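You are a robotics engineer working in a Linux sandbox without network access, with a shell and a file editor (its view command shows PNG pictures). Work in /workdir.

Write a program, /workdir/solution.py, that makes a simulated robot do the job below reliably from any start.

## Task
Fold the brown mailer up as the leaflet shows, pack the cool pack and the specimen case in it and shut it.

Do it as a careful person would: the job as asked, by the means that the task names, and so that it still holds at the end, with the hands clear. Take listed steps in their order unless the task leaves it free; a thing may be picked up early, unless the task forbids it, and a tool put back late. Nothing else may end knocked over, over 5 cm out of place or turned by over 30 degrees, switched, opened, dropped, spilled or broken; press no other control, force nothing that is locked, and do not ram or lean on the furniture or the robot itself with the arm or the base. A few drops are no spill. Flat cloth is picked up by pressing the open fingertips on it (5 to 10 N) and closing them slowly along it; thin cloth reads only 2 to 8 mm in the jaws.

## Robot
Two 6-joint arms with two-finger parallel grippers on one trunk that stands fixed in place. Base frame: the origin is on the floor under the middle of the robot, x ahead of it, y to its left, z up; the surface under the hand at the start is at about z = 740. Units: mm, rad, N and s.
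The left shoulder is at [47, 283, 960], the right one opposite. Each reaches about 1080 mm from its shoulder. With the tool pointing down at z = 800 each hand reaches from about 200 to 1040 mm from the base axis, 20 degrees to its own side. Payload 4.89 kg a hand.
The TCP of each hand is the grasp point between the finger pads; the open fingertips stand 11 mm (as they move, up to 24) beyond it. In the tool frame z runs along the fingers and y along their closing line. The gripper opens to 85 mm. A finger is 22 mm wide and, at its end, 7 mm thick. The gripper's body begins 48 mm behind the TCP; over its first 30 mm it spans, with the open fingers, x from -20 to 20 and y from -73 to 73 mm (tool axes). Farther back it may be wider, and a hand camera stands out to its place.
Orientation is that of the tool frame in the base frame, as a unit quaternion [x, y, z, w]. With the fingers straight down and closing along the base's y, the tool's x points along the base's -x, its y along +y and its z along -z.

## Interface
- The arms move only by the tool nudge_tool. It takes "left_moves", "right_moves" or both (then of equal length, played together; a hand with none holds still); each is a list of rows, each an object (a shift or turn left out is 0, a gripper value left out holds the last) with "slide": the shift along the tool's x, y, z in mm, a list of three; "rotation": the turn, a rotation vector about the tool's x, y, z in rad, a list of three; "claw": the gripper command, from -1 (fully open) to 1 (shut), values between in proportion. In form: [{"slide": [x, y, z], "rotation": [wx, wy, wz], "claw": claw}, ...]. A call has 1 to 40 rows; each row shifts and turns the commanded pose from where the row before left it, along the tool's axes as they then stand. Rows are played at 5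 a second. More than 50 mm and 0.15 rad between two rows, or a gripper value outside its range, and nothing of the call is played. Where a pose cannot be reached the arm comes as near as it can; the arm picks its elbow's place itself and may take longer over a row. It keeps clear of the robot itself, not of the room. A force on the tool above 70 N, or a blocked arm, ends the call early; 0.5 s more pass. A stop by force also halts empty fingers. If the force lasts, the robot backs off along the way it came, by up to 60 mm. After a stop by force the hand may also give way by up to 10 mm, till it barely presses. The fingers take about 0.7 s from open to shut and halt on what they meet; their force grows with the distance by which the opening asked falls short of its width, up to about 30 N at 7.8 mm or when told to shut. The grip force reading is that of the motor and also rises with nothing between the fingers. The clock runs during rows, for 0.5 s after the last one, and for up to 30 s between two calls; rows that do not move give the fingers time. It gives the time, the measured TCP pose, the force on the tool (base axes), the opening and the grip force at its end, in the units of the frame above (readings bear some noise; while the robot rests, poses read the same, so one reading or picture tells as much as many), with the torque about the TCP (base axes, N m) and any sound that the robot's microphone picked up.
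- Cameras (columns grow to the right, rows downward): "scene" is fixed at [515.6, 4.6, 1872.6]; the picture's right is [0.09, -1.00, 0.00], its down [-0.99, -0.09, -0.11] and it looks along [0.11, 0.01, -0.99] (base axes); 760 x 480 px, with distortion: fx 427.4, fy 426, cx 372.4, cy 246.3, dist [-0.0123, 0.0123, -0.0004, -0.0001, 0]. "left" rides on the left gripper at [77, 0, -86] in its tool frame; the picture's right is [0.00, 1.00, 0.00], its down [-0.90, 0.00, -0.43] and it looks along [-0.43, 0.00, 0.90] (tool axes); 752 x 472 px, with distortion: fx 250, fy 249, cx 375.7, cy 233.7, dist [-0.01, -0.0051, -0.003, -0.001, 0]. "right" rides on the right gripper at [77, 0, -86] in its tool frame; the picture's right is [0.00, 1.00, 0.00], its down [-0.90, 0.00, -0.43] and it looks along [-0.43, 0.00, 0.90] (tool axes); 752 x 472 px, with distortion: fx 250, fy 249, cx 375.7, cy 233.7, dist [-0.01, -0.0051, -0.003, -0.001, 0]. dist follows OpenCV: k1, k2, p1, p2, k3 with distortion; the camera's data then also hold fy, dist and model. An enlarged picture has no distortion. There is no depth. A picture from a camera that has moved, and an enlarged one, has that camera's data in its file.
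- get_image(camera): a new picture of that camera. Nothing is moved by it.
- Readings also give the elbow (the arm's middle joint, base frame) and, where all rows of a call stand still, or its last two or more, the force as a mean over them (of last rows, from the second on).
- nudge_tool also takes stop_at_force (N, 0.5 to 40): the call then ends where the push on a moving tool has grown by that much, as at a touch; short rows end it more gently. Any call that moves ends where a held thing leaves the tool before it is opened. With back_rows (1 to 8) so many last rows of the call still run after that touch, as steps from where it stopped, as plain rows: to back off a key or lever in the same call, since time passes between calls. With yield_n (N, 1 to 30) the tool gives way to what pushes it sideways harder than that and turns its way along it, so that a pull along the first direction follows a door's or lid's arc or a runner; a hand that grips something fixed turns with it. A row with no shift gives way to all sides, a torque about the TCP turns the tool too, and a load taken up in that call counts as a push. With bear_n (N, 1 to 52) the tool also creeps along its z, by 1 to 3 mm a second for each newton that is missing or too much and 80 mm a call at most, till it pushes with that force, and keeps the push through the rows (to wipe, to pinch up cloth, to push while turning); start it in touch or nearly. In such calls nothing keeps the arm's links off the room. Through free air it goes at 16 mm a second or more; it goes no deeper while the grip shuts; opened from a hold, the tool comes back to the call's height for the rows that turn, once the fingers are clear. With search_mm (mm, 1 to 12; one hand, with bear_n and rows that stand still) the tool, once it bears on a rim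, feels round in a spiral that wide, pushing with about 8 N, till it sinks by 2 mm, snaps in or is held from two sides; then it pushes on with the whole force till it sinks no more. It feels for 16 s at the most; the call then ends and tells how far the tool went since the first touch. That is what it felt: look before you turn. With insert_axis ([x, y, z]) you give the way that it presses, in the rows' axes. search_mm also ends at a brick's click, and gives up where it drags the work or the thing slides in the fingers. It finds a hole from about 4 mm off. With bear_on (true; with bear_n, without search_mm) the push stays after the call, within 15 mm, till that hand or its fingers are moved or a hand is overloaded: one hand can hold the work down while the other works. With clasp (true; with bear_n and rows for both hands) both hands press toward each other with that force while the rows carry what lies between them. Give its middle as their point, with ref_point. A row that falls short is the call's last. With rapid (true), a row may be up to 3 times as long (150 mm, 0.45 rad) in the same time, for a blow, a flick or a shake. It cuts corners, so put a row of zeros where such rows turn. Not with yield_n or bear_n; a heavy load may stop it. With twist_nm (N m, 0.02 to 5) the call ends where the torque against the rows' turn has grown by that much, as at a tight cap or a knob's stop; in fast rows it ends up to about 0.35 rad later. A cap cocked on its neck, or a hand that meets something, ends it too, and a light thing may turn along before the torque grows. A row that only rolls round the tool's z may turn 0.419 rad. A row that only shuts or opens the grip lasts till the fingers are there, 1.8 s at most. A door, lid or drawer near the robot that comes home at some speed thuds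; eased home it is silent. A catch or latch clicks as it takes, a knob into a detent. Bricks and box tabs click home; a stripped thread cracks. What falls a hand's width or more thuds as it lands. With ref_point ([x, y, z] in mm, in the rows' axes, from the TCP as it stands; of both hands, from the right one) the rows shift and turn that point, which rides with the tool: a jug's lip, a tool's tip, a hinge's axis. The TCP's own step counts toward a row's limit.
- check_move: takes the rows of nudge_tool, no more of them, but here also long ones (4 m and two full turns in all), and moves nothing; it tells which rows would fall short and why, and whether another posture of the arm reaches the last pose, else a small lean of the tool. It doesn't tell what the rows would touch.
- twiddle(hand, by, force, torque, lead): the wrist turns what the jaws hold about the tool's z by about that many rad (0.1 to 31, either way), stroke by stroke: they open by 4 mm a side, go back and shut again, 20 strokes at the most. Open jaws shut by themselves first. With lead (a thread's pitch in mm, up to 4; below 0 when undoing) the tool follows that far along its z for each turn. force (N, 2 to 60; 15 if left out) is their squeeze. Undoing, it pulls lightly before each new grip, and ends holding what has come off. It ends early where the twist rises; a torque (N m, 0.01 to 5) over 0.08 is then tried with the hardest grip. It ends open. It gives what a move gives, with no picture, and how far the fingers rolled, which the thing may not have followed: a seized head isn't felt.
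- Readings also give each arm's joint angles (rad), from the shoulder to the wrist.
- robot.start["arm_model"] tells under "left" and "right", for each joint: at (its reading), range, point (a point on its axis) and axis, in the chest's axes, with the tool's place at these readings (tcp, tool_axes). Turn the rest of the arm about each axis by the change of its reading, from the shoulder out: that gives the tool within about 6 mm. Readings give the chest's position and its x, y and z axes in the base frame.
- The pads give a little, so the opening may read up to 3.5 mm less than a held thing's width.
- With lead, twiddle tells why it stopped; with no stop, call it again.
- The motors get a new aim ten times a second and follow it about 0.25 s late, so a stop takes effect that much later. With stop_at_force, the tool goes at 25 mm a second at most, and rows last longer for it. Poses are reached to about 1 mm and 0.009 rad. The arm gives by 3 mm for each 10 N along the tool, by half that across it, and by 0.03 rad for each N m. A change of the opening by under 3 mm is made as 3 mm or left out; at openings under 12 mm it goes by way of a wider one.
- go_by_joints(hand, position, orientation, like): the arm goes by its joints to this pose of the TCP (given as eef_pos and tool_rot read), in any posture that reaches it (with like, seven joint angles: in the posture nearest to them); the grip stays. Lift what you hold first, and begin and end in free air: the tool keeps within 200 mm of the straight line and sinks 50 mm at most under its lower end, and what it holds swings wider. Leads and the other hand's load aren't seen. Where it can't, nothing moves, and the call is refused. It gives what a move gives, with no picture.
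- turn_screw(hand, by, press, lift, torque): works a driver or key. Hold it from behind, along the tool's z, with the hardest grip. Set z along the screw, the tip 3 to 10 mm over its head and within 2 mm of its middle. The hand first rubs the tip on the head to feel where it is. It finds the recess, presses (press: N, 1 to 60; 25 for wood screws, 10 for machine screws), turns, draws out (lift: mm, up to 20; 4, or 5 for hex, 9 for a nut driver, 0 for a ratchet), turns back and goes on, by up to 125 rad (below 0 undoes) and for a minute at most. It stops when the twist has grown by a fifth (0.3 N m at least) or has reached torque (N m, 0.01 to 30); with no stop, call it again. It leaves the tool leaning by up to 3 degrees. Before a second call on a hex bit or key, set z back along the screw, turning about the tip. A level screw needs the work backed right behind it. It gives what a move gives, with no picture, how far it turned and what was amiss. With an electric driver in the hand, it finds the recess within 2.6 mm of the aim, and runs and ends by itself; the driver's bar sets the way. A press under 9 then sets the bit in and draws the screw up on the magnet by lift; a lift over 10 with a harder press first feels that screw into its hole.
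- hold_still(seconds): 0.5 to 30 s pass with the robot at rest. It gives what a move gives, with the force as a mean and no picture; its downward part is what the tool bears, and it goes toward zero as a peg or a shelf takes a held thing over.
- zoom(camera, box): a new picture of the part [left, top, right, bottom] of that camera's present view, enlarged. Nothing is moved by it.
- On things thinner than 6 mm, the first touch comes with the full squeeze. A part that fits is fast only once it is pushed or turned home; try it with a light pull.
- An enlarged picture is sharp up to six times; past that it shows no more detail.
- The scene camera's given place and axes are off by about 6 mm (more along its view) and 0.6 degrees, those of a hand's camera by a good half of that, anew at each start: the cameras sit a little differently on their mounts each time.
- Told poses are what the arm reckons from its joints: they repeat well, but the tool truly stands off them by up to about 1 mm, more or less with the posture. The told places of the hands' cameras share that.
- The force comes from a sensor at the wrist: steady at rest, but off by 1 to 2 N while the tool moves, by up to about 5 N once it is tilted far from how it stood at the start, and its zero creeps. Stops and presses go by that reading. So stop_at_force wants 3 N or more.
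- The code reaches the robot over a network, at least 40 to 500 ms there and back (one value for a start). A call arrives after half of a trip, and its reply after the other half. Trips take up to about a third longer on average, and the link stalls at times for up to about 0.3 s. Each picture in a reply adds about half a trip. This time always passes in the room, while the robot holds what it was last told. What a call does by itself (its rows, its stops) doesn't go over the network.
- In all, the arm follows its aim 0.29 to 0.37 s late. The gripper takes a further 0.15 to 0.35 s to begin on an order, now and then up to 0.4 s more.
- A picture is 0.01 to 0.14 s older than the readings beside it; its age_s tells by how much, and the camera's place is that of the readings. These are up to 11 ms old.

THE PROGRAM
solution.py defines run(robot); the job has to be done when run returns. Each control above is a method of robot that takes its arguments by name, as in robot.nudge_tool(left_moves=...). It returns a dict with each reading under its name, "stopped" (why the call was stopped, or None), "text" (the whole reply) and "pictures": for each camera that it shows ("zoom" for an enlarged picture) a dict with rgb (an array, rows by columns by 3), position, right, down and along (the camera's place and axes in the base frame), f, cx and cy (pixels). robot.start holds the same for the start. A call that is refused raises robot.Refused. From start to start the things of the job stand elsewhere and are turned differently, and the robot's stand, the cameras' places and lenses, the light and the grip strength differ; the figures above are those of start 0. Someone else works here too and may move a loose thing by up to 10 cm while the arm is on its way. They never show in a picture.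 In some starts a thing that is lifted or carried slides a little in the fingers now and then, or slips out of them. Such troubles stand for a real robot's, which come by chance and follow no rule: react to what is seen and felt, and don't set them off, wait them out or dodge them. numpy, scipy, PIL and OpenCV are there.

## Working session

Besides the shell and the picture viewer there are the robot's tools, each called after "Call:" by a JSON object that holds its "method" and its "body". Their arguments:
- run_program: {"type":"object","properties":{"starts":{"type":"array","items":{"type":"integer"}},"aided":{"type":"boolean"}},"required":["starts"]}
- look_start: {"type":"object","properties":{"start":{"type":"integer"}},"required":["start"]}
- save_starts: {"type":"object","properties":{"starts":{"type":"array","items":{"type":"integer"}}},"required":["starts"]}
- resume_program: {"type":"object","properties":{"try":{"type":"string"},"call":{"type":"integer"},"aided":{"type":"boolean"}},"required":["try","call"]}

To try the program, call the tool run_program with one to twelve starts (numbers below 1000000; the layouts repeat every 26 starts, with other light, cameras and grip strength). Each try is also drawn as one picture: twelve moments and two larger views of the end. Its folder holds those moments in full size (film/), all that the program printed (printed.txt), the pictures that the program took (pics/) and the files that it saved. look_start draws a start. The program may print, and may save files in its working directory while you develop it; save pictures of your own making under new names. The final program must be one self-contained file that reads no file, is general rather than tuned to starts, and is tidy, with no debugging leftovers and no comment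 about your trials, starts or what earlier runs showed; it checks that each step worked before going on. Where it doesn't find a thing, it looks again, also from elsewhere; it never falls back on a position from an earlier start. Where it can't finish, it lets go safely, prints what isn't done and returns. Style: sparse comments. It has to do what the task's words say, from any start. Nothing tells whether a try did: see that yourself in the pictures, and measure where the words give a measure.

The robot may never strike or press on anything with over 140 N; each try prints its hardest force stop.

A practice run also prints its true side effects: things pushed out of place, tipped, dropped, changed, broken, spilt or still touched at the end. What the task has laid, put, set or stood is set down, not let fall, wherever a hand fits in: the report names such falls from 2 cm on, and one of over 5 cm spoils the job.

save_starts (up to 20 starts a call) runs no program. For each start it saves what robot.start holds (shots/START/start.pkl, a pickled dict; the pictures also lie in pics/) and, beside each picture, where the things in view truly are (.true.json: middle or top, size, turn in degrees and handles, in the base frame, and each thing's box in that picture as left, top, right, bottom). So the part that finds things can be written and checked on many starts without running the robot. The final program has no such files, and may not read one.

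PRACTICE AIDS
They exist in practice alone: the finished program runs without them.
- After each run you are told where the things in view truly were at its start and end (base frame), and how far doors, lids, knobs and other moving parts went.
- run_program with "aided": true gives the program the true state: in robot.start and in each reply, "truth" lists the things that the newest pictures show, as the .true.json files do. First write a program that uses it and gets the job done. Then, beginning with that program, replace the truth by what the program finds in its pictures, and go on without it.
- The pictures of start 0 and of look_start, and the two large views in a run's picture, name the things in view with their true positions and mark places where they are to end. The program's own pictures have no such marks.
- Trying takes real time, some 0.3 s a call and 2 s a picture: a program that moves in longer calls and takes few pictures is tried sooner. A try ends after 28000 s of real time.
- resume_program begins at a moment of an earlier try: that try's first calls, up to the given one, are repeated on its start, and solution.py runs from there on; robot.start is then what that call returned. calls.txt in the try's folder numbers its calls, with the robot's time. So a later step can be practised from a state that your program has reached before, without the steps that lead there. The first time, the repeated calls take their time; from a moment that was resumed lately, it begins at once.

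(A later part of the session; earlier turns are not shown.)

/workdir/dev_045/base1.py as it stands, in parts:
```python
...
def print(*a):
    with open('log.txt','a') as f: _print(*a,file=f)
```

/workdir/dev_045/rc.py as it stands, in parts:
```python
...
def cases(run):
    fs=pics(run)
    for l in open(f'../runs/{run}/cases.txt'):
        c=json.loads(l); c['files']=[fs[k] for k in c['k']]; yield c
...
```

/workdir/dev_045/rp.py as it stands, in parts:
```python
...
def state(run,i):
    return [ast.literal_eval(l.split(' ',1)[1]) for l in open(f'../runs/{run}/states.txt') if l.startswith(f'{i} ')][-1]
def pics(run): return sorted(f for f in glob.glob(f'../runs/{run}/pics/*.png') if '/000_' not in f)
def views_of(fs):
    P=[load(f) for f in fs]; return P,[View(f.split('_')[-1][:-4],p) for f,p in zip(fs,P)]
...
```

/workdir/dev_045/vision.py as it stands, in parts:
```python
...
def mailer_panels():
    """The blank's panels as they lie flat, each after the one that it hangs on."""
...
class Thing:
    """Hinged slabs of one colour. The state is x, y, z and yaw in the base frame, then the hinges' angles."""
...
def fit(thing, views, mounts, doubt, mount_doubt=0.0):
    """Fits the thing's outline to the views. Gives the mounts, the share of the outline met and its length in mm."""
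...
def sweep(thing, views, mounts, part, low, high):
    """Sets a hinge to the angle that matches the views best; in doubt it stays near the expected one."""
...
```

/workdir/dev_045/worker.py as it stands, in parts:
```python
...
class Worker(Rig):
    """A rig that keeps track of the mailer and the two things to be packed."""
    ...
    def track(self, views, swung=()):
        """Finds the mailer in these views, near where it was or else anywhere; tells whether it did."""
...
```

```bash
cd /workdir; cat solution.py | sed -n 620,1160p
```

```text
def pick(rig, item):
    """Takes an item with the hand on its side and lifts it a little; gives that hand."""
    for _ in range(4):
        hand = RIGHT if rig.to_frame(item.state[:3])[0] > 0 else LEFT
        hover = shifted(grip_pose(rig, item, 26), z=110)
        rig.travel({hand: [shifted(hover, z=60), hover], -hand: [look_pose(-hand)]})
        rig.find(item, rig.views(("scene", NAME[hand])))
        grip = grip_pose(rig, item, 26)
        if np.linalg.norm(grip.tip - rig.now(hand).tip + vec(0, 0, 110)) > 25:
            continue
        rig.travel({hand: [shifted(grip, z=24)]})
        if not rig.touch(hand, (0, 0, -24), 5):
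            rig.work(hand, [shifted(grip, gap=item.size[1] - 9)] * 2)
            if abs(rig.read(hand, "finger_gap") + 1.5 - item.size[1]) < 4:
                rig.load = hand
                rig.move({hand: [shifted(rig.now(hand), z=12)]}, step=6)
                return hand
            rig.work(hand, [grip] * 2)
        rig.travel({hand: [hover]})
    raise Failed(f"the {item.name} could not be picked up")


def holds(rig, hand, item):
    return rig.read(hand, "finger_gap") > item.size[1] - 6.5


def carry(rig, hand, item, path, step=25):
    """Tells whether the item is still in the hand at the end of the path."""
    gap = rig.gap[hand]
    for _ in range(3):
        if rig.move({hand: [shifted(p, gap=gap) for p in path]}, step) or not holds(rig, hand, item):
            return holds(rig, hand, item)
        path = path[-1:]
    raise Failed(f"the {item.name} is caught on something")


def set_down(rig, hand, item, depth):
    if holds(rig, hand, item):
        rig.touch(hand, (0, 0, -depth), 3)
    rig.load = None
    rig.work(hand, [shifted(rig.now(hand), z=0.5, gap=item.size[1] + 6)] * 2)


PIVOT = vec(0, 50, 0)
# Inside corners of the flat blank; fingertips in two opposite ones cage it.
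SIDE_NOTCH, LID_NOTCH = vec(152, 61, 0), vec(86, 234, 0)
CAGES = [(SIDE_NOTCH * [s, -1, 1], far * [-s, 1, 1]) for s in (1, -1) for far in (SIDE_NOTCH, LID_NOTCH)]
BLANK_RADIUS = 258
Stroke = namedtuple("Stroke", "start end yaw angle")


def work_place(rig):
    """Where the blank's floor should lie: within reach, the front wall's edge clear of the table's."""
    return vec(min(np.clip(rig.edge + 106, 636, 655), rig.foot - 320), 0, TABLE_Z)


def pivot_of(rig):
    return rig.mailer.state[:3] + turn("z", rig.mailer.state[3]) @ PIVOT


def elbow_room(rig, point):
    """How far an item at this point keeps off the blank's way and the hands' later work."""
    way = np.linspace(pivot_of(rig), work_place(rig) + vec(PIVOT[1], 0, 0), 11)[5:]
    return min(np.linalg.norm(way - point, axis=1).min() - BLANK_RADIUS - 60, abs(point[1]) - 380)


def make_room(rig):
    """Sets the two items aside where they lie in the way."""
    for item in rig.items.values():
        for _ in range(3):
            here = item.state[:3].copy()
            spots = [vec(x, np.sign(here[1]) * y, TABLE_Z)
                     for x in np.arange(rig.edge + 100, 830, 20) for y in range(400, 520, 20)]
            best = max(spots, key=lambda p: 20 * min(15, elbow_room(rig, p)) - np.linalg.norm(p - here))
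            if elbow_room(rig, here) > min(0, elbow_room(rig, best) - 15):
                break
            hand = pick(rig, item)
            down = pose(RIGHT, *rig.to_frame(best)[:2], 14, yaw=0)
            if carry(rig, hand, item, [down]):
                item.state[:] = *best, rig.yaw + 90
            set_down(rig, hand, item, 16)
            rig.travel({hand: [shifted(rig.now(hand), z=110)]})
            rig.find(item, rig.views(("scene", NAME[hand])))


def cage_finger(stroke, corner, t, slack):
    """Where a closed fingertip stands in a corner of the blank, part way through a stroke."""
    axes = turn("z", stroke.yaw + stroke.angle * t)
    room = vec(*(np.abs(axes.T[:2, :2]) @ [11, 6.5] + slack), 0)
    return stroke.start + t * (stroke.end - stroke.start) + axes @ (corner + room * np.sign(corner) - PIVOT)


def plan_stroke(rig):
    """The stroke that takes the blank nearest to its place while all stays in reach and nothing is hit."""
    start, yaw = pivot_of(rig), rig.mailer.state[3]
    want, goal = wrap(-90 - yaw), work_place(rig) + vec(PIVOT[1], 0, 0)
    # The blank trails the fingers by their slack.
    goal[0] += np.clip(goal[0] - start[0], -5, 5)
    outline = (rig.mailer.corners(rig.mailer.state) - start) @ turn("z", yaw)
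    limit = max(rig.foot - 15, rig.mailer.corners(rig.mailer.state)[:, 0].max())
    ts = np.linspace(0, 1, 6)

    def rate(stroke, cage):
        corners = dict(zip((LEFT, RIGHT), sorted(cage, key=lambda c: -cage_finger(stroke, c, 0, 0)[1])))
        ways = {hand: np.array([cage_finger(stroke, corner, t, 3 if t else 14) for t in ts])
                for hand, corner in corners.items()}
        across = ways[LEFT] - ways[RIGHT]
        slant = np.abs(np.degrees(np.arctan2(across[:, 0], across[:, 1])))
        trouble = 3 * max(0, slant.max() - 52)
        for hand, way in ways.items():
            trouble += max(0, np.hypot(way[:, 0] - 60, way[:, 1] + hand * 420).max() - 905)
            # A fingertip that has left the table would catch on its edge coming back.
            trouble += np.maximum(0, np.diff(np.minimum(way[:, 0], rig.edge + 8))).sum()
        for t, *fingers in zip(ts, *ways.values()):
            points = start + t * (stroke.end - start) + outline @ turn("z", yaw + stroke.angle * t).T
            points = np.vstack([points, *fingers])
            trouble += max(0, points[:, 0].max() - limit)
            for item in rig.items.values():
                trouble += 0.3 * max(0, 55 - np.linalg.norm(points - item.state[:3], axis=1).min())
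        to_turn, to_pull = abs(want - stroke.angle), stroke.end[0] - goal[0]
        return 8 * trouble + to_turn + 0.03 * slant[0] + (0.05 if to_turn else 0.5) * to_pull, stroke, corners

    return min((rate(Stroke(start, goal + vec(ahead, 0, 0), yaw, angle), cage)
                for cage in CAGES for ahead in (0, 25, 50) for angle in steps(0, want, 8) if abs(angle) < 105),
               key=lambda rated: rated[0])[1:]


def slide_blank(rig):
    """One stroke with the blank caged between two fingertips that slide on the table."""
    stroke, corners = plan_stroke(rig)

    def at(hand, t, slack, z=-1.6):
        return pose(RIGHT, *rig.to_frame(cage_finger(stroke, corners[hand], t, slack))[:2], z)

    rig.travel({hand: [at(hand, 0, 14, 130)] for hand in NAME})
    if not rig.track(rig.views(CAMERAS[1:])) or np.linalg.norm(pivot_of(rig) - stroke.start) > 8:
        return
    rig.travel({hand: [at(hand, 0, 14, 10)] for hand in NAME})
    rig.move({hand: [at(hand, 0, 14), at(hand, 0, 3)] for hand in NAME}, step=5)
    n = int(max(abs(stroke.angle) / 2.5, np.linalg.norm(stroke.end - stroke.start) / 8)) + 1
    rig.move({hand: [at(hand, t, 3) for t in np.arange(1, n + 1) / n] + [at(hand, 1, 8, 3)] for hand in NAME})
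    rig.travel({hand: [shifted(rig.now(hand), z=110)] for hand in NAME})
    yaw = stroke.yaw + stroke.angle
    rig.mailer.state[:4] = *(stroke.end - turn("z", yaw) @ PIVOT), yaw


def lay_out(rig):
    """Brings the flat blank in front of the robot, its lid away from it."""
    views = rig.inspect()
    rig.edge = rig.look_for("table's edge", lambda views: table_edge(views, rig.mounts), views)
    rig.foot = leaflet_foot(views, rig.mounts)
    for _ in range(9):
        for item in rig.items.values():
            rig.find(item, views)
        make_room(rig)
        off = rig.mailer.state[:3] - work_place(rig)
        if abs(off[0]) < 8 and abs(off[1]) < 25 and abs(wrap(rig.mailer.state[3] + 90)) < 4:
            return rig.calibrate()
        slide_blank(rig)
        views = rig.inspect()
    raise Failed("the blank could not be brought into place")


STIFFNESS = 2.7


def hold_down(rig, hand, p, force=40, lean=(0, 0)):
    """Leaves a hand pressing on the card at p. That drags the mailer a little, so it is looked at again."""
    p = shifted(p, z=np.abs(p.rot[2, :2]) @ [11, 6.5])
    for _ in range(3):
        rig.travel({hand: [shifted(p, z=100), shifted(p, z=3)], -hand: [look_pose(-hand)]})
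        rig.hold(hand, force, lean)
        if rig.track(rig.views(("scene", NAME[-hand]))) and rig.follow() < 25:
            return
        rise(rig, hand)
        rig.inspect()
    raise Failed("the mailer does not stay under the hand")


def rise(rig, *hands):
    rig.travel({hand: [shifted(rig.now(hand), z=110)] for hand in hands})


def feel(rig, hand, direction, force, zero, limit):
    """Advances in small steps until the hand pushes with this force; gives the push reached."""
    while True:
        push = (zero - rig.force(hand)) @ direction
        step = min(6, limit, (force - push) / STIFFNESS)
        if push > 0.75 * force or step < 0.2:
            return push
        limit -= step
        rig.work(hand, [shifted(rig.now(hand), *(direction * step))], step=2)


def lift_edge(rig, hand, at, length):
    """Raises a flat panel by pushing on its free edge. at(d, z) is the finger's pose d outside the hinge."""
    inward, zero = unit(at(0, 0).tip - at(1, 0).tip), rig.force(hand)
    for room in (5, 10, 3):
        start = at(length + 11 + room, -0.8)
        rig.work(hand, [shifted(start, z=7), start], step=4)
        if feel(rig, hand, vec(0, 0, -1), 4, zero, 2.5) < 2:
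            rig.work(hand, [start])
        rig.work(hand, [shifted(rig.now(hand), *((room + 5) * inward))], step=2.5)
        push = feel(rig, hand, inward, 24, zero, 12)
        edge = shifted(rig.now(hand), *(-inward * push / STIFFNESS))
        arc = [shifted(edge, *((length - (length - 8) * cos(a)) * inward + vec(0, 0, (length - 3) * sin(a))))
               for a in steps(4, 48, 4)]
        rig.work(hand, arc[:5], step=6)
        raised = (zero - rig.force(hand)) @ inward > 4
        rig.work(hand, arc[5:] + [at(length + 23, length * 0.75), at(length + 23, 8)], step=12)
        if raised:
            return


def fold_panel(rig, hand, part, at, length, peak, dwell=0):
    """Pushes a panel up to the peak angle and lets it spring back slowly."""
    def on(a):
        if a < 90:
            return at(length * cos(a) + 1.5 * sin(a) + 11, max(6, length * sin(a) - 10.5))
        return at((length - 12) * cos(a) + 1.5 * sin(a) + 11, 1.5 + (length - 12) * sin(a) - 1.5 * cos(a))

    rig.travel({hand: [at(length + 20, 110), at(length + 20, 10)]})
    if rig.mailer[part] < 15:
        lift_edge(rig, hand, at, length)
    rig.work(hand, [on(a) for a in steps(20, peak, 8)], step=10)
    if dwell:
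        rig.rest(dwell)
    rig.work(hand, [on(a) for a in steps(peak - 10, 0.5 * peak - 12, 10)], step=12)
    rise(rig, *NAME)


def bend_wing(rig):
    """Bends the right wing up, as a handle for the lid."""
    hold_down(rig, LEFT, pose(LEFT, 10, 195, 3, out=35, back=-10), lean=(0.35, 0))
    fold_panel(rig, RIGHT, "right wing", lambda d, z: pose(RIGHT, 87 + d, 198, z, yaw=90), 52, 70)


def bend_inner_wall(rig, hand):
    hold_down(rig, -hand, pose(-hand, -108, 0, 3, out=42, yaw=90), lean=(0.35 * hand, 0))
    fold_panel(rig, hand, f"{NAME[hand]} inner wall", lambda d, z: pose(hand, 162.5 + d, 0, z, yaw=90), 62, 92)


def fold_front_wall(rig):
    hold_down(rig, LEFT, pose(LEFT, 20, 15, 3, out=35), lean=(0, -0.35))
    fold_panel(rig, RIGHT, "front wall", lambda d, z: pose(RIGHT, 30, -61.5 - d, z), 60.5, 136, 7)


def behind_lid(angle, radius, x):
    """The right finger's pose when it bears on the outside of the lid."""
    base = pose(RIGHT, 0, 0, 0, yaw=90, out=50)
    outside = vec(0, sin(angle), -cos(angle))
    clear = 1.5 + 11 * abs(outside @ base.rot[:, 0]) + 6.5 * abs(outside @ base.rot[:, 1])
    return shifted(base, *(vec(x, 61.5 + radius * cos(angle), 1.5 + radius * sin(angle)) + clear * outside))


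def by_outer_finger(hand, x, y, z, out, gap):
    """Jaws closing across the box, the outer finger's inner tip at a point."""
    return pose(hand, x - gap / 2 * cos(out), y, z + gap / 2 * sin(out), out=out, gap=gap)


def turned(p, axis, point, angle):
    rot = turn(axis, angle)
    return Pose(point + rot @ (p.tip - point), rot @ p.rot, p.gap)


def pull_lid_up(rig):
    """Raises the back wall and the lid a little by the bent wing."""
    def at(p, angle):
        return turned(p, "x", vec(0, 61.5, 1.5), angle)

    start = max(0, rig.mailer["back wall"] - 2)
    fork = shifted(by_outer_finger(RIGHT, 100, 196, 11, 48, 3), gap=0)
    way = [at(by_outer_finger(RIGHT, x, 196, z, 48, 60), start) for x, z in ((185, 110), (165, 8), (102, 8))]
    rig.travel({RIGHT: way[:2]})
    rig.work(RIGHT, way[2:], step=12)
    rig.work(RIGHT, [at(shifted(fork, gap=20), start)] + [at(fork, start)] * 4, step=4)
    rig.work(RIGHT, [at(fork, a) for a in steps(start + 3, 58, 4)], step=10)
    rig.work(RIGHT, [at(fork, a) for a in steps(52, 22, 6)], step=18)
    rig.work(RIGHT, [at(shifted(fork, gap=24), 22)] * 3)
    rig.travel({RIGHT: [at(shifted(fork, 60 * sin(48), 0, 60 * cos(48), gap=24), 22)]})


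def lift_lid(rig):
    hold_down(rig, LEFT, pose(LEFT, 0, -15, 3, out=40, back=-20), 35)
    if rig.mailer["back wall"] < 20:
        pull_lid_up(rig)
    rig.travel({RIGHT: [behind_lid(20, 135, 190), behind_lid(9, 135, 175)]})
    rig.work(RIGHT, [behind_lid(9, 135, 80)], step=15)
    rig.work(RIGHT, [behind_lid(a, np.interp(a, [40, 110], [135, 115]), 80) for a in steps(12, 112, 6)], step=15)
    rig.work(RIGHT, [behind_lid(a, 115, 80) for a in steps(105, 38, 8)], step=18)
    rig.travel({RIGHT: [behind_lid(38, 115, 210)], LEFT: [shifted(rig.now(LEFT), z=80)]})


def crease_back_wall(rig):
    """Bends the back wall far past upright, so that it springs back to nearly upright."""
    def at(a):
        return behind_lid(a, np.interp(a, [100, 136], [115, 75]), 75)

    start = rig.mailer["back wall"] - 22
    hold_down(rig, LEFT, pose(LEFT, 140, -15, 3, out=42), 35)
    rig.travel({RIGHT: [shifted(at(start), x=140, z=30), shifted(at(start), x=120), at(start)]})
    rig.work(RIGHT, [at(a) for a in steps(start, 138, 6)], step=14)
    rig.rest(7)
    rig.work(RIGHT, [at(a) for a in steps(130, 60, 6)], step=14)
    rig.travel({RIGHT: [shifted(rig.now(RIGHT), x=90, y=10), shifted(rig.now(RIGHT), x=130, y=-60, z=40)],
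                LEFT: [shifted(rig.now(LEFT), x=-30, z=90)]})


def fold_ear(rig, hand, end):
    """Sweeps an ear round; end is -1 for the front wall's and 1 for the back wall's."""
    def at(a, off=0, lift=0):
        lean = np.interp(a, [0, 60], [43, 35]) * (end > 0)
        base = pose(hand, 0, 0, 0, out=lean * cos(0.6 * max(a, 0)), back=-lean * sin(0.6 * max(a, 0)))
        along, outside = vec(hand * cos(a), -end * sin(a), 0), vec(hand * sin(a), end * cos(a), 0)
        clear = 1.5 + 11 * abs(outside[1]) + 6.5 * abs(outside[0]) + off
        return shifted(base, *(vec(hand * 95, end * 68, 26 + lift) + 40 * along + clear * outside))

    if end > 0:
        rig.travel({hand: [shifted(at(0, 18, 75), hand * 70), shifted(at(0, 18), hand * 60), at(0, 18)]})
    else:
        rig.travel({hand: [at(0, 18, 75), at(0, 18)]})
    rig.work(hand, [at(a) for a in steps(0, 152, 10)], step=12)
    rig.rest(4)
    rig.work(hand, [at(a) for a in steps(142, 75, 12)], step=12)
    rig.travel({hand: [at(75, 6), at(75, 10, 75)]})


def fold_ears(rig, hand):
    hold_down(rig, -hand, pose(-hand, 133, -10, 3, yaw=90, out=15), 30)
    for end, wall in ((1, "back"), (-1, "front")):
        if rig.mailer[f"{NAME[hand]} {wall} ear"] < 70:
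            fold_ear(rig, hand, end)
    rise(rig, -hand)


def raise_side(rig, hand):
    """Takes the inner wall by its faces and stands the outer wall up with it."""
    y = -10

    def grip(a, gap=0, off=0):
        slope = a + np.interp(a, [0, 85], [42, 22])
        return pose(hand, 98 + 68 * cos(a) + (16 + off) * cos(slope), y, 1.5 + 68 * sin(a) + (16 + off) * sin(slope),
                    out=90 - slope, gap=gap)

    hold_down(rig, -hand, pose(-hand, 6, 8, 3, out=22), 35)
    rig.travel({hand: [by_outer_finger(hand, 260, y, 110, 48, 60), by_outer_finger(hand, 245, y, 8, 48, 60)]})
    rig.work(hand, [by_outer_finger(hand, 181, y, 8, 48, 60)], step=12)
    rig.work(hand, [grip(0, 20)] + [grip(0)] * 4, step=4)
    rig.work(hand, [grip(a) for a in steps(4, 85, 5)], step=10)
    rig.work(hand, [grip(a) for a in steps(80, 45, 6)], step=12)
    rig.work(hand, [grip(45, 30)] * 3)
    rig.travel({hand: [grip(45, 30, 65)], -hand: [shifted(rig.now(-hand), z=130)]})


def square_walls(rig, hand):
    """Draws one side's two ears down and together, which pulls the front and back walls upright."""
    def at(gap, z):
        return pose(hand, 97, 0, z, yaw=-90, gap=gap)

    rig.travel({hand: [pose(hand, 60, -20, 150, yaw=-45, gap=30), at(68, 130), at(68, 68)]})
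    rig.work(hand, [at(66, 62), at(54, 57.5), at(42, 54), at(30, 51)])


def astride(hand, out, gap, z, x=100):
    """Jaws over a side wall, leant so far forward that the palm's edge can reach the wall's top."""
    return turned(by_outer_finger(hand, x, 18, z, out, gap), "x", vec(0, 18, z), 40)


def seat_tabs(rig, hand, zero):
    """Presses a rolled wall's top with the palm; tells whether its tabs clicked.

    A squeeze slides the tabs over their slots, but they only sink once the jaws are loosened again."""
    before = rig.clicks
    for attempt in range(4):
        rig.work(hand, [astride(hand, 0, 12, 16 + attempt)], step=3)
        for gap, force in ((12, 18), (0, 42), (12, 46 + 5 * attempt)):
            rig.work(hand, [shifted(rig.now(hand), gap=gap)] * 2)
            if rig.clicks == before:
                feel(rig, hand, vec(0, 0, -1), force, zero, 18)
        rig.rest()
        if rig.clicks > before:
            return True
    return False


def roll_side(rig, hand):
    """Rolls the inner wall over the ears and seats its tabs in the floor."""
    first = rig.mailer[f"{NAME[-hand]} outer wall"] < 80
    hold_down(rig, -hand, pose(-hand, 6, 0, 3, out=25) if first else pose(-hand, 40, -18, 3, yaw=90, out=10), 30)
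    over = [astride(hand, 50, 62, 51, 235), astride(hand, 50, 62, 51),
            astride(hand, 25, 56, 50), astride(hand, 12, 48, 46)]
    down = [astride(hand, 0, 34, 33), astride(hand, 0, 22, 27), astride(hand, 0, 12, 22)]
    rig.travel({hand: [shifted(over[0], 10 * hand, z=50), over[0]]})
    rig.work(hand, over[1:2], step=10)
    rig.work(hand, over[2:], step=4, swing=5)
    if first:
        rig.travel({-hand: [shifted(rig.now(-hand), hand * -10, z=110)]})
        square_walls(rig, -hand)
    zero = rig.force(hand)
    rig.work(hand, down, step=3, swing=5)
    if seat_tabs(rig, hand, zero):
        for part in (f"{NAME[hand]} wall top", f"{NAME[hand]} inner wall", "front wall", "back wall"):
            rig.mailer[part] = 89
        loose = astride(hand, 0, 30, 20, 110)
        rig.work(hand, [loose])
        away = shifted(loose, y=-65 * sin(40), z=65 * cos(40))
    else:
        # A wall that has not caught springs open and would hook the jaws.
        rig.work(hand, (over + down)[::-1], step=6, swing=5)
        away = shifted(over[0], z=50)
    rig.travel({hand: [away, pose(hand, 200, -40, 160, gap=30)], -hand: [shifted(rig.now(-hand), z=110)]})


def is_packed(rig, item):
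    corners = rig.to_frame(item.corners(item.state))
    return np.abs(corners[:, 0]).max() < 90 and np.abs(corners[:, 1]).max() < 62


def pack(rig, side):
    """Lays an item on the box's floor, as far to its side as the hand fits in."""
    item = rig.items[side]
    rig.find(item, rig.inspect())
    for _ in range(4):
        hand = pick(rig, item)
        over = pose(RIGHT, side * 22, 3, 80)
        if not is_packed(rig, item) and carry(rig, hand, item, [pose(hand, 180, -28, 16)]):
            carry(rig, hand, item, [pose(hand, 170, -28, 80), shifted(over, y=-31), over])
        elif holds(rig, hand, item):
            carry(rig, hand, item, [over])
        if holds(rig, hand, item):
            item.state[:] = *rig.to_base(shifted(over, z=-4).tip), rig.yaw + 90
            meant = item.state.copy()
            rig.spot(item, rig.views([NAME[hand]]), meant[2])
            slid = np.clip((item.state[:3] - meant[:3]) @ rig.axes, -20, 20)
            carry(rig, hand, item, [shifted(over, y=-slid[1]), shifted(over, y=-slid[1], z=-58)])
        set_down(rig, hand, item, 24)
        rig.travel({hand: [shifted(rig.now(hand), z=110)]})
        if not rig.spot(item, rig.views(("scene", NAME[hand])), TABLE_Z + 3):
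            rig.find(item, rig.inspect())
        if is_packed(rig, item):
            return hand
    raise Failed(f"the {item.name} does not lie in the box")


def pack_cool_pack(rig):
    hand, item = pack(rig, LEFT), rig.items[LEFT]
    x, y, _ = rig.to_frame(item.state[:3])
    beside = item.size[1] / 2 + 6.5
    rig.travel({hand: [pose(RIGHT, x + beside + 7, y, 50)]})
    rig.travel({hand: [pose(RIGHT, x + beside + 7, y, 7)]})
    rig.work(hand, [pose(RIGHT, -45 + beside, y, 7), pose(RIGHT, -39 + beside, y, 9)], step=5)
    rise(rig, hand)


LID_HINGE = vec(0, 62, 63)


def brace(rig, hand):
    """Holds the box down by the outer edge of a side wall, clear of the lid and its wings."""
    hold_down(rig, hand, pose(hand, 104, -15, 58.6, yaw=90, out=20), 35)


def wing_fork(hand, angle, gap, s=16):
    return turned(pose(hand, 87 + s, 63, 118, yaw=90, out=55, gap=gap), "z", vec(hand * 87, 63, 0), -hand * angle)


def wing_wrap(hand, x, gap, behind=7):
    return pose(hand, x, 63 + behind - gap / 2, 125, yaw=90, out=55, gap=gap)


def fold_wing(rig, hand):
    """Turns a wing forward between the open jaws, then squeezes it against the lid."""
    brace(rig, -hand)
    start = rig.mailer[f"{NAME[hand]} wing"]
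    rig.travel({hand: [shifted(wing_fork(hand, start, 44, 75), z=40), wing_fork(hand, start, 44, 75)]})
    rig.work(hand, [wing_fork(hand, start, 44), wing_fork(hand, start, 12)], step=15)
    rig.work(hand, [wing_fork(hand, a, 12) for a in steps(start, 105, 7)])
    rig.work(hand, [wing_fork(hand, a, 12) for a in steps(98, 48, 7)] + [wing_fork(hand, 48, 30)])
    rig.travel({hand: [wing_fork(hand, 48, 30, 75), wing_wrap(hand, 160, 30)]})
    rig.work(hand, [wing_wrap(hand, 58, 30)])
    rig.work(hand, [wing_wrap(hand, 56, 15, 1.5)], step=3)
    rig.rest(5)
    rig.work(hand, [wing_wrap(hand, 58, 30), wing_wrap(hand, 105, 30)])
    rig.travel({hand: [wing_wrap(hand, 160, 30), pose(hand, 200, -15, 160, yaw=90, out=20)]})
    rise(rig, -hand)


def flap_fork(angle, gap, s=14):
    return turned(pose(LEFT, -20, 64, 182 + s, yaw=90, gap=gap), "x", vec(0, 64, 182), angle)


def bend_flap(rig):
    brace(rig, RIGHT)
    rig.travel({LEFT: [pose(LEFT, 130, -15, 280, yaw=90), flap_fork(0, 50, 80)]})
    rig.work(LEFT, [flap_fork(0, 50), flap_fork(0, 6)], step=15)
    rig.work(LEFT, [flap_fork(a, 6) for a in steps(0, 88, 6)])
    rig.rest(4)
    rig.work(LEFT, [flap_fork(a, 6) for a in steps(82, 48, 7)] + [flap_fork(48, 30)])
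    rig.travel({LEFT: [flap_fork(48, 30, 80), pose(LEFT, 100, -20, 260, yaw=60)],
                RIGHT: [shifted(rig.now(RIGHT), z=110)]})


def on_lid(lid, along, flap=0, beyond=0):
    """A point on the outside of the lid or, beyond its end, of the tuck flap."""
    a = lid + flap
    return (LID_HINGE + along * vec(0, -sin(lid), cos(lid)) + beyond * vec(0, -sin(a), cos(a))
            + 1.5 * vec(0, cos(a), sin(a)))


def between_tips(front, rear):
    d, middle = rear - front, (front + rear) / 2
    return pose(LEFT, -20, *middle[1:], yaw=90, back=-np.degrees(np.arctan2(d[2], d[1])), gap=np.linalg.norm(d))


def tuck_pose(lid):
    """One fingertip keeps the flap bent well under while the other bears on the lid."""
    return between_tips(on_lid(lid, 119, 124, 40), on_lid(lid, np.interp(lid, [0, 60], [98, 62])))


def shut_lid(rig):
    brace(rig, RIGHT)
    rig.travel({LEFT: [pose(LEFT, 100, -20, 260, yaw=60), shifted(tuck_pose(0), z=85)]})
    rig.work(LEFT, [shifted(tuck_pose(0), z=40)] + [tuck_pose(lid) for lid in steps(0, 66, 4)])
    rig.work(LEFT, [between_tips(vec(0, y, z), on_lid(lid, 62))
                    for lid, y, z in ((71, -48, 73), (76, -58, 73), (82, -68, 73), (90, -74, 70))], step=5)
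    rig.travel({LEFT: [shifted(rig.now(LEFT), z=55), pose(LEFT, -20, -38, 125, yaw=90)]})
    rig.work(LEFT, [pose(LEFT, -20, -38, 115, yaw=90)] * 3 + [pose(LEFT, -20, -38, 76, yaw=90)], step=10)
    rig.touch(LEFT, (0, 0, -16), 8)
    rise(rig, *NAME)


def let_go(rig):
    """Sets down what is held, loosens the jaws and draws both hands off the work."""
    for hand in NAME:
        rig.sync(hand)
    if rig.load:
        rig.touch(rig.load, (0, 0, -90), 3)
        rig.load = None
    for hand in NAME:
        gap = rig.read(hand, "finger_gap")
        loose = shifted(rig.now(hand), gap=min(85, gap + 20) if gap > 1 else 0)
```

```bash
cd /workdir/dev; cat lid.py; cat rc.py; ls ..
```

```text
# lid.py : score curves over the lid's angle for the final looks of all complete tries
from rp import *
import rp,pickle,re
rp.log=lambda *a:None
out={}
for r in sorted(glob.glob('../runs/04[347]_*')):
    r=r.split('/')[-1]
    if r=='044_start35': continue
    fs=pics(r)[-3:]; P,V=views_of(fs)
    m=Thing("mailer", mailer_panels(), 3, 0.36)
    for k in m.slot: m[k]=95 if 'wing' in k else 90
    m.state[0]=648
    mounts,share,L=fit(m,V,np.zeros(18),np.r_[20,20,0,5,np.zeros(16)],1)
    A=np.arange(60,106,3); O=[];C=[]
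    m['flap']=105
    for a in A:
        m['lid']=a; cs=m.corners(m.state); O.append(sum(v.overlap(m,cs,mounts) for v in V)); C.append(8*sum(v.contrast(m,cs,mounts) for v in V))
    O=np.array(O);C=np.array(C); s=O+C-4*abs(A-91)
    print(r[2:],round(share,2),'best',A[s.argmax()],'overlap',np.round(O-O.max())[5:11].astype(int),'contrast',np.round(C-C[10])[5:13].astype(int),flush=True)
# rc.py RUN [nmin nmax] : replay recorded looks
from rp import *
import rp
exec(open('/workdir/dev/dbg.py').read().split('def debug')[0].split('def short')[1].join(['def short','']))
rp.log=lambda *a:None
def cases(run):
    fs=pics(run)
    for l in open(f'../runs/{run}/cases.txt'):
        c=json.loads(l); c['files']=[fs[k] for k in c['k']]; yield c
def setup(c):
    w=Worker.__new__(Worker); w.mailer=Thing("mailer", mailer_panels(), 3, 0.36); w.mailer.known=c['n']>4; w.mounts=np.array(c['mounts']); w.mount_doubt=c['doubt']
    P=[load(f) for f in c['files']]; V=[View(f.split('_')[-1][:-4],p,np.array(a)) for f,p,a in zip(c['files'],P,c['arms'])]
    return w,P,V
if __name__=='__main__':
  for run in sys.argv[1:]:
    for c in cases(run):
        if c['kind']!='track' or not c.get('swung'): continue
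        w,P,V=setup(c); m=w.mailer; m.state=np.array(c['state']); T=c['T']
        sw=[p for p in c['swung'] if 'wall top' not in p]
        if 'lid' in sw: m['flap']=105
        t0=time.process_time(); ok=w.track(V,sw)
        print(run[-2:],c['n'],ok,round(time.process_time()-t0,1),' '.join(f"{short(k)}={m[k]:.0f}"+(f"/{T[k]['now']:.0f}" if k in T else '') for k in sw),end=' | ')
    print()
__pycache__
dev
dev_043
dev_044
dev_045
pics
runs
shots
solution.py
start0
```

```bash
cd /workdir/dev; cat rp.py; ls ../runs | tail -20; ls ../runs/047_start64/pics | tail -24; cat ../runs/047_start64/printed.txt
```

```text
import time,json,sys,glob,ast
exec(open('/workdir/dev/core.py').read()); exec(open('/workdir/dev/vision.py').read()); exec(open('/workdir/dev/worker.py').read())
from rect import load
from PIL import Image
np.set_printoptions(precision=1,suppress=True,linewidth=200)
log=print
def overlay(pic,view,things,mounts):
    im=pic['rgb'].copy()
    if pic.get('dist') is not None:
        K=lambda fy:np.array([[pic['f'],0,pic['cx']],[0,fy,pic['cy']],[0,0,1]]); im=cv2.undistort(im,K(pic['fy']),np.array(pic['dist'],float),None,K(pic['f']))
    for th in things:
        p=view.project(th.corners(th.state),mounts)[0]
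        for s in th.slabs: cv2.polylines(im,[cv2.convexHull(np.round(np.clip(p[s],-5000,5000)*16).astype(np.int32))],True,(0,255,0),1,cv2.LINE_AA,4)
    return im
def state(run,i):
    return [ast.literal_eval(l.split(' ',1)[1]) for l in open(f'../runs/{run}/states.txt') if l.startswith(f'{i} ')][-1]
def pics(run): return sorted(f for f in glob.glob(f'../runs/{run}/pics/*.png') if '/000_' not in f)
def views_of(fs):
    P=[load(f) for f in fs]; return P,[View(f.split('_')[-1][:-4],p) for f,p in zip(fs,P)]
def evid(v,m): return np.repeat(((v.colour(m)[1]+1)*127).astype(np.uint8)[...,None],3,2)
def save(ims,cols,out='/tmp/a.png',sc=1):
    w,h=int(760*sc),int(480*sc); W=Image.new('RGB',(w*cols,h*((len(ims)+cols-1)//cols)))
    for k,im in enumerate(ims): W.paste(Image.fromarray(im).resize((w,h),Image.LANCZOS),((k%cols)*w,(k//cols)*h))
    W.save(out)
044_start35
044_start37
044_start38
044_start39
044_start40
044_start41
044_start42
044_start44
047_start20
047_start21
047_start22
047_start23
047_start24
047_start25
047_start45
047_start57
047_start60
047_start61
047_start64
047_start66
462_left.json
462_left.png
463_right.json
463_right.png
466_scene.json
466_scene.png
467_left.json
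467_left.png
477_scene.json
477_scene.png
478_left.json
478_left.png
479_right.json
479_right.png
482_scene.json
482_scene.png
483_left.json
483_left.png
493_scene.json
493_scene.png
494_left.json
494_left.png
495_right.json
495_right.png
Could not shut the lid: the lid stands at only 83 degrees.
Not done: shut the lid
```

```bash
cd /workdir/dev; cat > lid2.py <<'EOF'
# lid2.py : full track() on the final looks, from a slightly wrong prior
from rp import *
import rp
rp.log=lambda *a:None
def setup():
    w=Worker.__new__(Worker); w.mailer=m=Thing("mailer", mailer_panels(), 3, 0.36); w.mounts=np.zeros(18); w.mount_doubt=1.0
    for k in m.slot: m[k]=95 if 'wing' in k else 89
    m.state[0]=648; m.known=True
    return w,m
for r in sys.argv[1:]:
    fs=pics(r)[-3:]; P,V=views_of(fs)
    w,m=setup()
    w.mounts,share,L=fit(m,V,np.zeros(18),np.r_[20,20,0,5,np.zeros(16)],1); w.mount_doubt=0.
    base=m.state.copy()
    for bw in (89,86,92):
        m.state=base.copy(); m['back wall']=bw; m['lid']=91; m['flap']=105
        for part in ('lid','flap'): sweep(m,V,w.mounts,part,0,120)
        a=(m['lid'],m['flap'])
        m.state=base.copy(); m['back wall']=bw; m['lid']=91; m['flap']=105
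        ok=w.track(V,('lid','flap'))
        print(r,bw,'sweep',a,'track',ok,round(m['lid'],1),round(m['flap'],1),round(m['back wall'],1),flush=True)
EOF
python3 lid2.py 047_start64 047_start66 047_start20; cat ../runs/047_start64/calls.txt | tail -45 | cut -c1-150
```

```text
047_start64 89 sweep (np.float64(93.0), np.float64(87.0)) track True 92.9 87.0 90.0
047_start64 86 sweep (np.float64(96.0), np.float64(102.0)) track True 95.9 102.0 89.7
047_start64 92 sweep (np.float64(90.0), np.float64(102.0)) track True 89.9 102.0 90.2
047_start66 89 sweep (np.float64(93.0), np.float64(87.0)) track True 91.7 85.6 90.0
047_start66 86 sweep (np.float64(96.0), np.float64(99.0)) track True 95.9 99.0 89.7
047_start66 92 sweep (np.float64(84.0), np.float64(99.0)) track True 84.4 99.0 90.3
047_start20 89 sweep (np.float64(93.0), np.float64(87.0)) track True 91.7 85.8 90.3
047_start20 86 sweep (np.float64(96.0), np.float64(102.0)) track True 96.0 102.0 90.0
047_start20 92 sweep (np.float64(90.0), np.float64(87.0)) track True 90.0 85.8 90.6
418 824.9 s nudge_tool
419 828.1 s nudge_tool
420 829.1 s nudge_tool
421 831.4 s nudge_tool
422 833.8 s nudge_tool
423 835.3 s nudge_tool
424 836.3 s nudge_tool
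425 839.6 s nudge_tool
426 839.8 s get_image
427 840.2 s get_image
428 840.5 s get_image
429 847.0 s nudge_tool
430 848.9 s nudge_tool
431 849.1 s get_image
432 849.5 s get_image
433 853.9 s nudge_tool
434 861.2 s nudge_tool
435 864.3 s nudge_tool
436 866.6 s nudge_tool
437 868.8 s nudge_tool
438 871.3 s nudge_tool
439 872.7 s nudge_tool
440 873.8 s nudge_tool
441 877.2 s nudge_tool
442 877.4 s get_image
443 877.8 s get_image
444 878.1 s get_image
445 884.5 s nudge_tool
446 886.3 s nudge_tool
447 886.5 s get_image
448 886.9 s get_image
449 891.3 s nudge_tool
450 898.3 s nudge_tool
451 901.4 s nudge_tool
452 903.8 s nudge_tool
453 906.1 s nudge_tool
454 908.7 s nudge_tool
455 911.0 s nudge_tool
456 912.1 s nudge_tool
457 915.3 s nudge_tool
458 915.5 s get_image
459 915.9 s get_image
460 916.2 s get_image
461 920.9 s nudge_tool
462 923.8 s nudge_tool
```

```bash
cd /workdir/dev; cat > drift.py <<'EOF'
from rc import *
m=Thing("mailer", mailer_panels(), 3, 0.36)
for r in sorted(glob.glob('../runs/044_*')):
    r=r.split('/')[-1]
    if r=='044_start35': continue
    cs=[c for c in cases(r) if c['kind']=='track']
    out=[]
    for c in cs[-11:]:
        m.state=np.array(c['state']); T=c['T']
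        out.append(f"{m['back wall']:.0f},{m['lid']:.0f}"+(f"({T['lid']['now']:.0f})" if 'lid' in T else ''))
    print(r[4:],' '.join(out),'| fw %.0f ow %.0f %.0f'%(m['front wall'],m['left outer wall'],m['right outer wall']))
EOF
python3 drift.py; cat dbg.py | head -80
```

```text
start26 89,0(-0) 89,0(-0) 89,0(-0) 89,1(-0) 88,1(-1) 90,-1(-1) 90,-2(-1) 91,-3(-1) 90,-3(1) 92,-2(1) 91,91(90) | fw 89 ow 93 91
start27 89,-0(-1) 89,-0(-1) 89,0(-1) 89,0(-1) 88,0(-1) 89,-1(-1) 89,-1(-1) 91,-3(-1) 90,-2(1) 92,-2(1) 91,91(91) | fw 92 ow 88 91
start29 89,-0(-1) 89,-0(-1) 89,-0(-1) 89,-0(-1) 88,0(-1) 90,-2(-1) 90,-2(-1) 91,-3(-1) 90,-3(-1) 91,-3(-1) 90,91(90) | fw 90 ow 89 91
start30 89,1(-1) 90,-1(-1) 90,-2(-1) 91,-2(-1) 91,-2(0) 91,-0(0) 91,91(91) 92,82(91) 92,91(91) 92,82(91) 92,91(91) | fw 90 ow 90 90
start37 89,0(-0) 89,0(-0) 89,0(-0) 89,0(-0) 90,-0(-2) 90,-1(-2) 90,-1(-1) 91,-3(-1) 91,-2(0) 92,-2(0) 91,91(91) | fw 88 ow 89 91
start38 89,-1(-2) 89,-1(-2) 89,-1(-2) 89,-1(-2) 89,-0(-2) 90,-2(-2) 90,-2(-1) 90,-2(-1) 90,-2(0) 91,-1(0) 90,91(91) | fw 89 ow 89 90
start39 89,0(0) 89,1(0) 88,1(0) 88,1(0) 88,1(-1) 89,-1(-1) 90,-1(-1) 90,-2(-1) 90,-2(-1) 90,-2(-1) 90,91(91) | fw 90 ow 89 91
start40 89,-0(-1) 89,-1(-1) 89,-1(-1) 89,-1(-1) 89,-0(-1) 90,-1(-1) 90,-2(-1) 91,-2(-1) 90,-3(0) 91,-1(0) 91,91(91) | fw 89 ow 89 91
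start41 89,-0(-0) 89,-0(-0) 89,0(-0) 89,0(-0) 89,0(-1) 90,-2(-1) 90,-2(-1) 91,-3(-1) 90,-3(1) 92,-2(1) 91,91(90) | fw 90 ow 89 90
start42 89,1(-0) 88,2(-0) 88,2(-0) 88,2(-0) 88,2(-1) 89,0(-1) 89,-0(-1) 90,-1(-1) 90,-2(1) 91,-1(1) 91,91(90) | fw 89 ow 90 91
start44 89,-1(-1) 88,-0(-1) 88,-0(-1) 88,-0(-1) 88,-0(-1) 90,-2(-1) 90,-2(-1) 91,-3(-1) 91,-3(1) 92,-2(1) 91,91(91) | fw 89 ow 89 90
np.set_printoptions(precision=1, suppress=True, linewidth=200)
import time
T0=time.time()
def log(*a):
    with open('log.txt','a') as f: print(*a,file=f)
class Counter:
    def __init__(s,r): s._r=r; s.n=0; s.start=r.start; s.Refused=r.Refused; s.T={}; s.t=0; s.k=0
    def __getattr__(s,k):
        f=getattr(s._r,k)
        def g(**kw):
            s.n+=1; s.k+=k=='get_image'; r=f(**kw); s.t=r.get('time_s',s.t)
            for t in r.get('truth') or []: s.T[t['name'].replace('brown mailer ','').replace('lid wing','wing').replace('tuck ','')]=t
            ex=[l[:150] for l in r['text'].split('\n') if not l.startswith(('left_','right_','chest','time_s','left joints','right joints'))]
            ex=[l for l in ex if l and 'as much as was asked' not in l and k not in('get_image','zoom')]
            if ex: log('   #',s.n,k,ex)
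            return r
        return g
def short(k): return ''.join(w[0] for w in k.split()) if ' ' in k else k
def show(rig,tag=''):
    log(f'[{rig.robot.n}]',tag,'t',rig.last['time_s'],' | '.join(f"{NAME[h][0]} {rig.tip(h)} F{rig.force(h)} g{rig.read(h,'finger_gap')}" for h in (LEFT,RIGHT)))
def true_pose(T):
    m=T.get('brown mailer')
    a,b=T.get('left outer wall'),T.get('right outer wall')
    if a and b:
        d=np.array(b['pivot'])-np.array(a['pivot']); yaw=np.degrees(np.arctan2(d[1],d[0]))
        c=(np.array(b['pivot'])+np.array(a['pivot']))[:2]/2
        if m: c=(2*c+m['centre'][:2])/3; yaw+=wrap(m['yaw']-yaw)/2
        return np.r_[c,yaw]
    return np.r_[m['centre'][:2],m['yaw']] if m else None
def debug(Worker):
    track,views,spot=Worker.track,Worker.views,Worker.spot
    def v(s,cameras=CAMERAS):
        s.robot.T={}; k=s.robot.k; vs=views(s,cameras); arms=np.round(s.arm_points(LEFT)+s.arm_points(RIGHT)).tolist()
        for i,v in enumerate(vs): v.k=k+i; v.arms=arms
        return vs
    def rec(s,kind,th,vs,**kw):
        import json
        with open('cases.txt','a') as f: print(json.dumps(dict(kind=kind,n=s.robot.n,name=th.name,state=th.state.tolist(),mounts=s.mounts.tolist(),doubt=s.mount_doubt,k=[v.k for v in vs],arms=[v.arms for v in vs],T=s.robot.T,**kw)),file=f)
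    def t(s,vs,swung=()):
        rec(s,'track',s.mailer,vs,swung=list(swung))
        ok=track(s,vs,swung); T=s.robot.T; p=true_pose(T); m=s.mailer
        e='' if p is None else np.r_[m.state[:2]-p[:2],wrap(m.state[3]-p[2])]
        log(f'[{s.robot.n}] t{s.robot.t:.0f} seen' if ok else 'LOST',m.state[[0,1,3]],'err',e,' '.join(f"{short(k)}={m[k]:.0f}"+(f"/{T[k]['now']:.0f}" if k in T else '') for k in m.slot if abs(m[k])>4 or (k in T and abs(T[k]['now'])>4)))
        return ok
    def sp(s,item,vs,z=TABLE_Z):
        rec(s,'spot',item,vs,z=z)
        ok=spot(s,item,vs,z); T=s.robot.T.get(item.name)
        log(f'[{s.robot.n}]',item.name,ok,item.state,'err',np.r_[item.state[:3]-T['centre']+(0,0,9),(item.state[3]-T['yaw']+90)%180-90,T['tilt']] if T else '')
        return ok
    Worker.views,Worker.track,Worker.spot=v,t,sp
def dump(rig,i):
    r=lambda a:np.round(a,3).tolist()
    with open('states.txt','a') as f: print(i,dict(n=rig.robot.n,i=i,mailer=r(rig.mailer.state),items={h:r(t.state) for h,t in rig.items.items()},mounts=r(rig.mounts),doubt=rig.mount_doubt,edge=float(rig.edge or 0),foot=float(rig.foot or 0),gap={h:float(g) for h,g in rig.gap.items()}),file=f)
def restore(rig,S):
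    rig.robot.n=S['n']; rig.mailer.state=np.array(S['mailer']); rig.mounts=np.array(S['mounts']); rig.mount_doubt=S['doubt']; rig.edge=S['edge']; rig.foot=S['foot']; rig.gap=S['gap']
    for h,t in rig.items.items(): t.state=np.array(S['items'][h])
    rig.placed=True; rig.follow()
    for t in (rig.mailer,*rig.items.values()): t.known=True
def peek(rig,hand,tag):
    R=rig.robot; R.T={}; rig.clicks+=R.get_image(camera=NAME[hand])['text'].count('click'); s=NAME[hand]
    log(f'[{R.n}]',tag,rig.tip(hand),'F',rig.force(hand),'g',rig.read(hand,'finger_gap'),rig.read(hand,'grasp_force'),' '.join(f"{short(k)}={t['now']:.0f}" for k,t in sorted(R.T.items()) if 'now' in t and (k.startswith(s) and 'wall' in k or k in('front wall','back wall','lid','flap'))))
```

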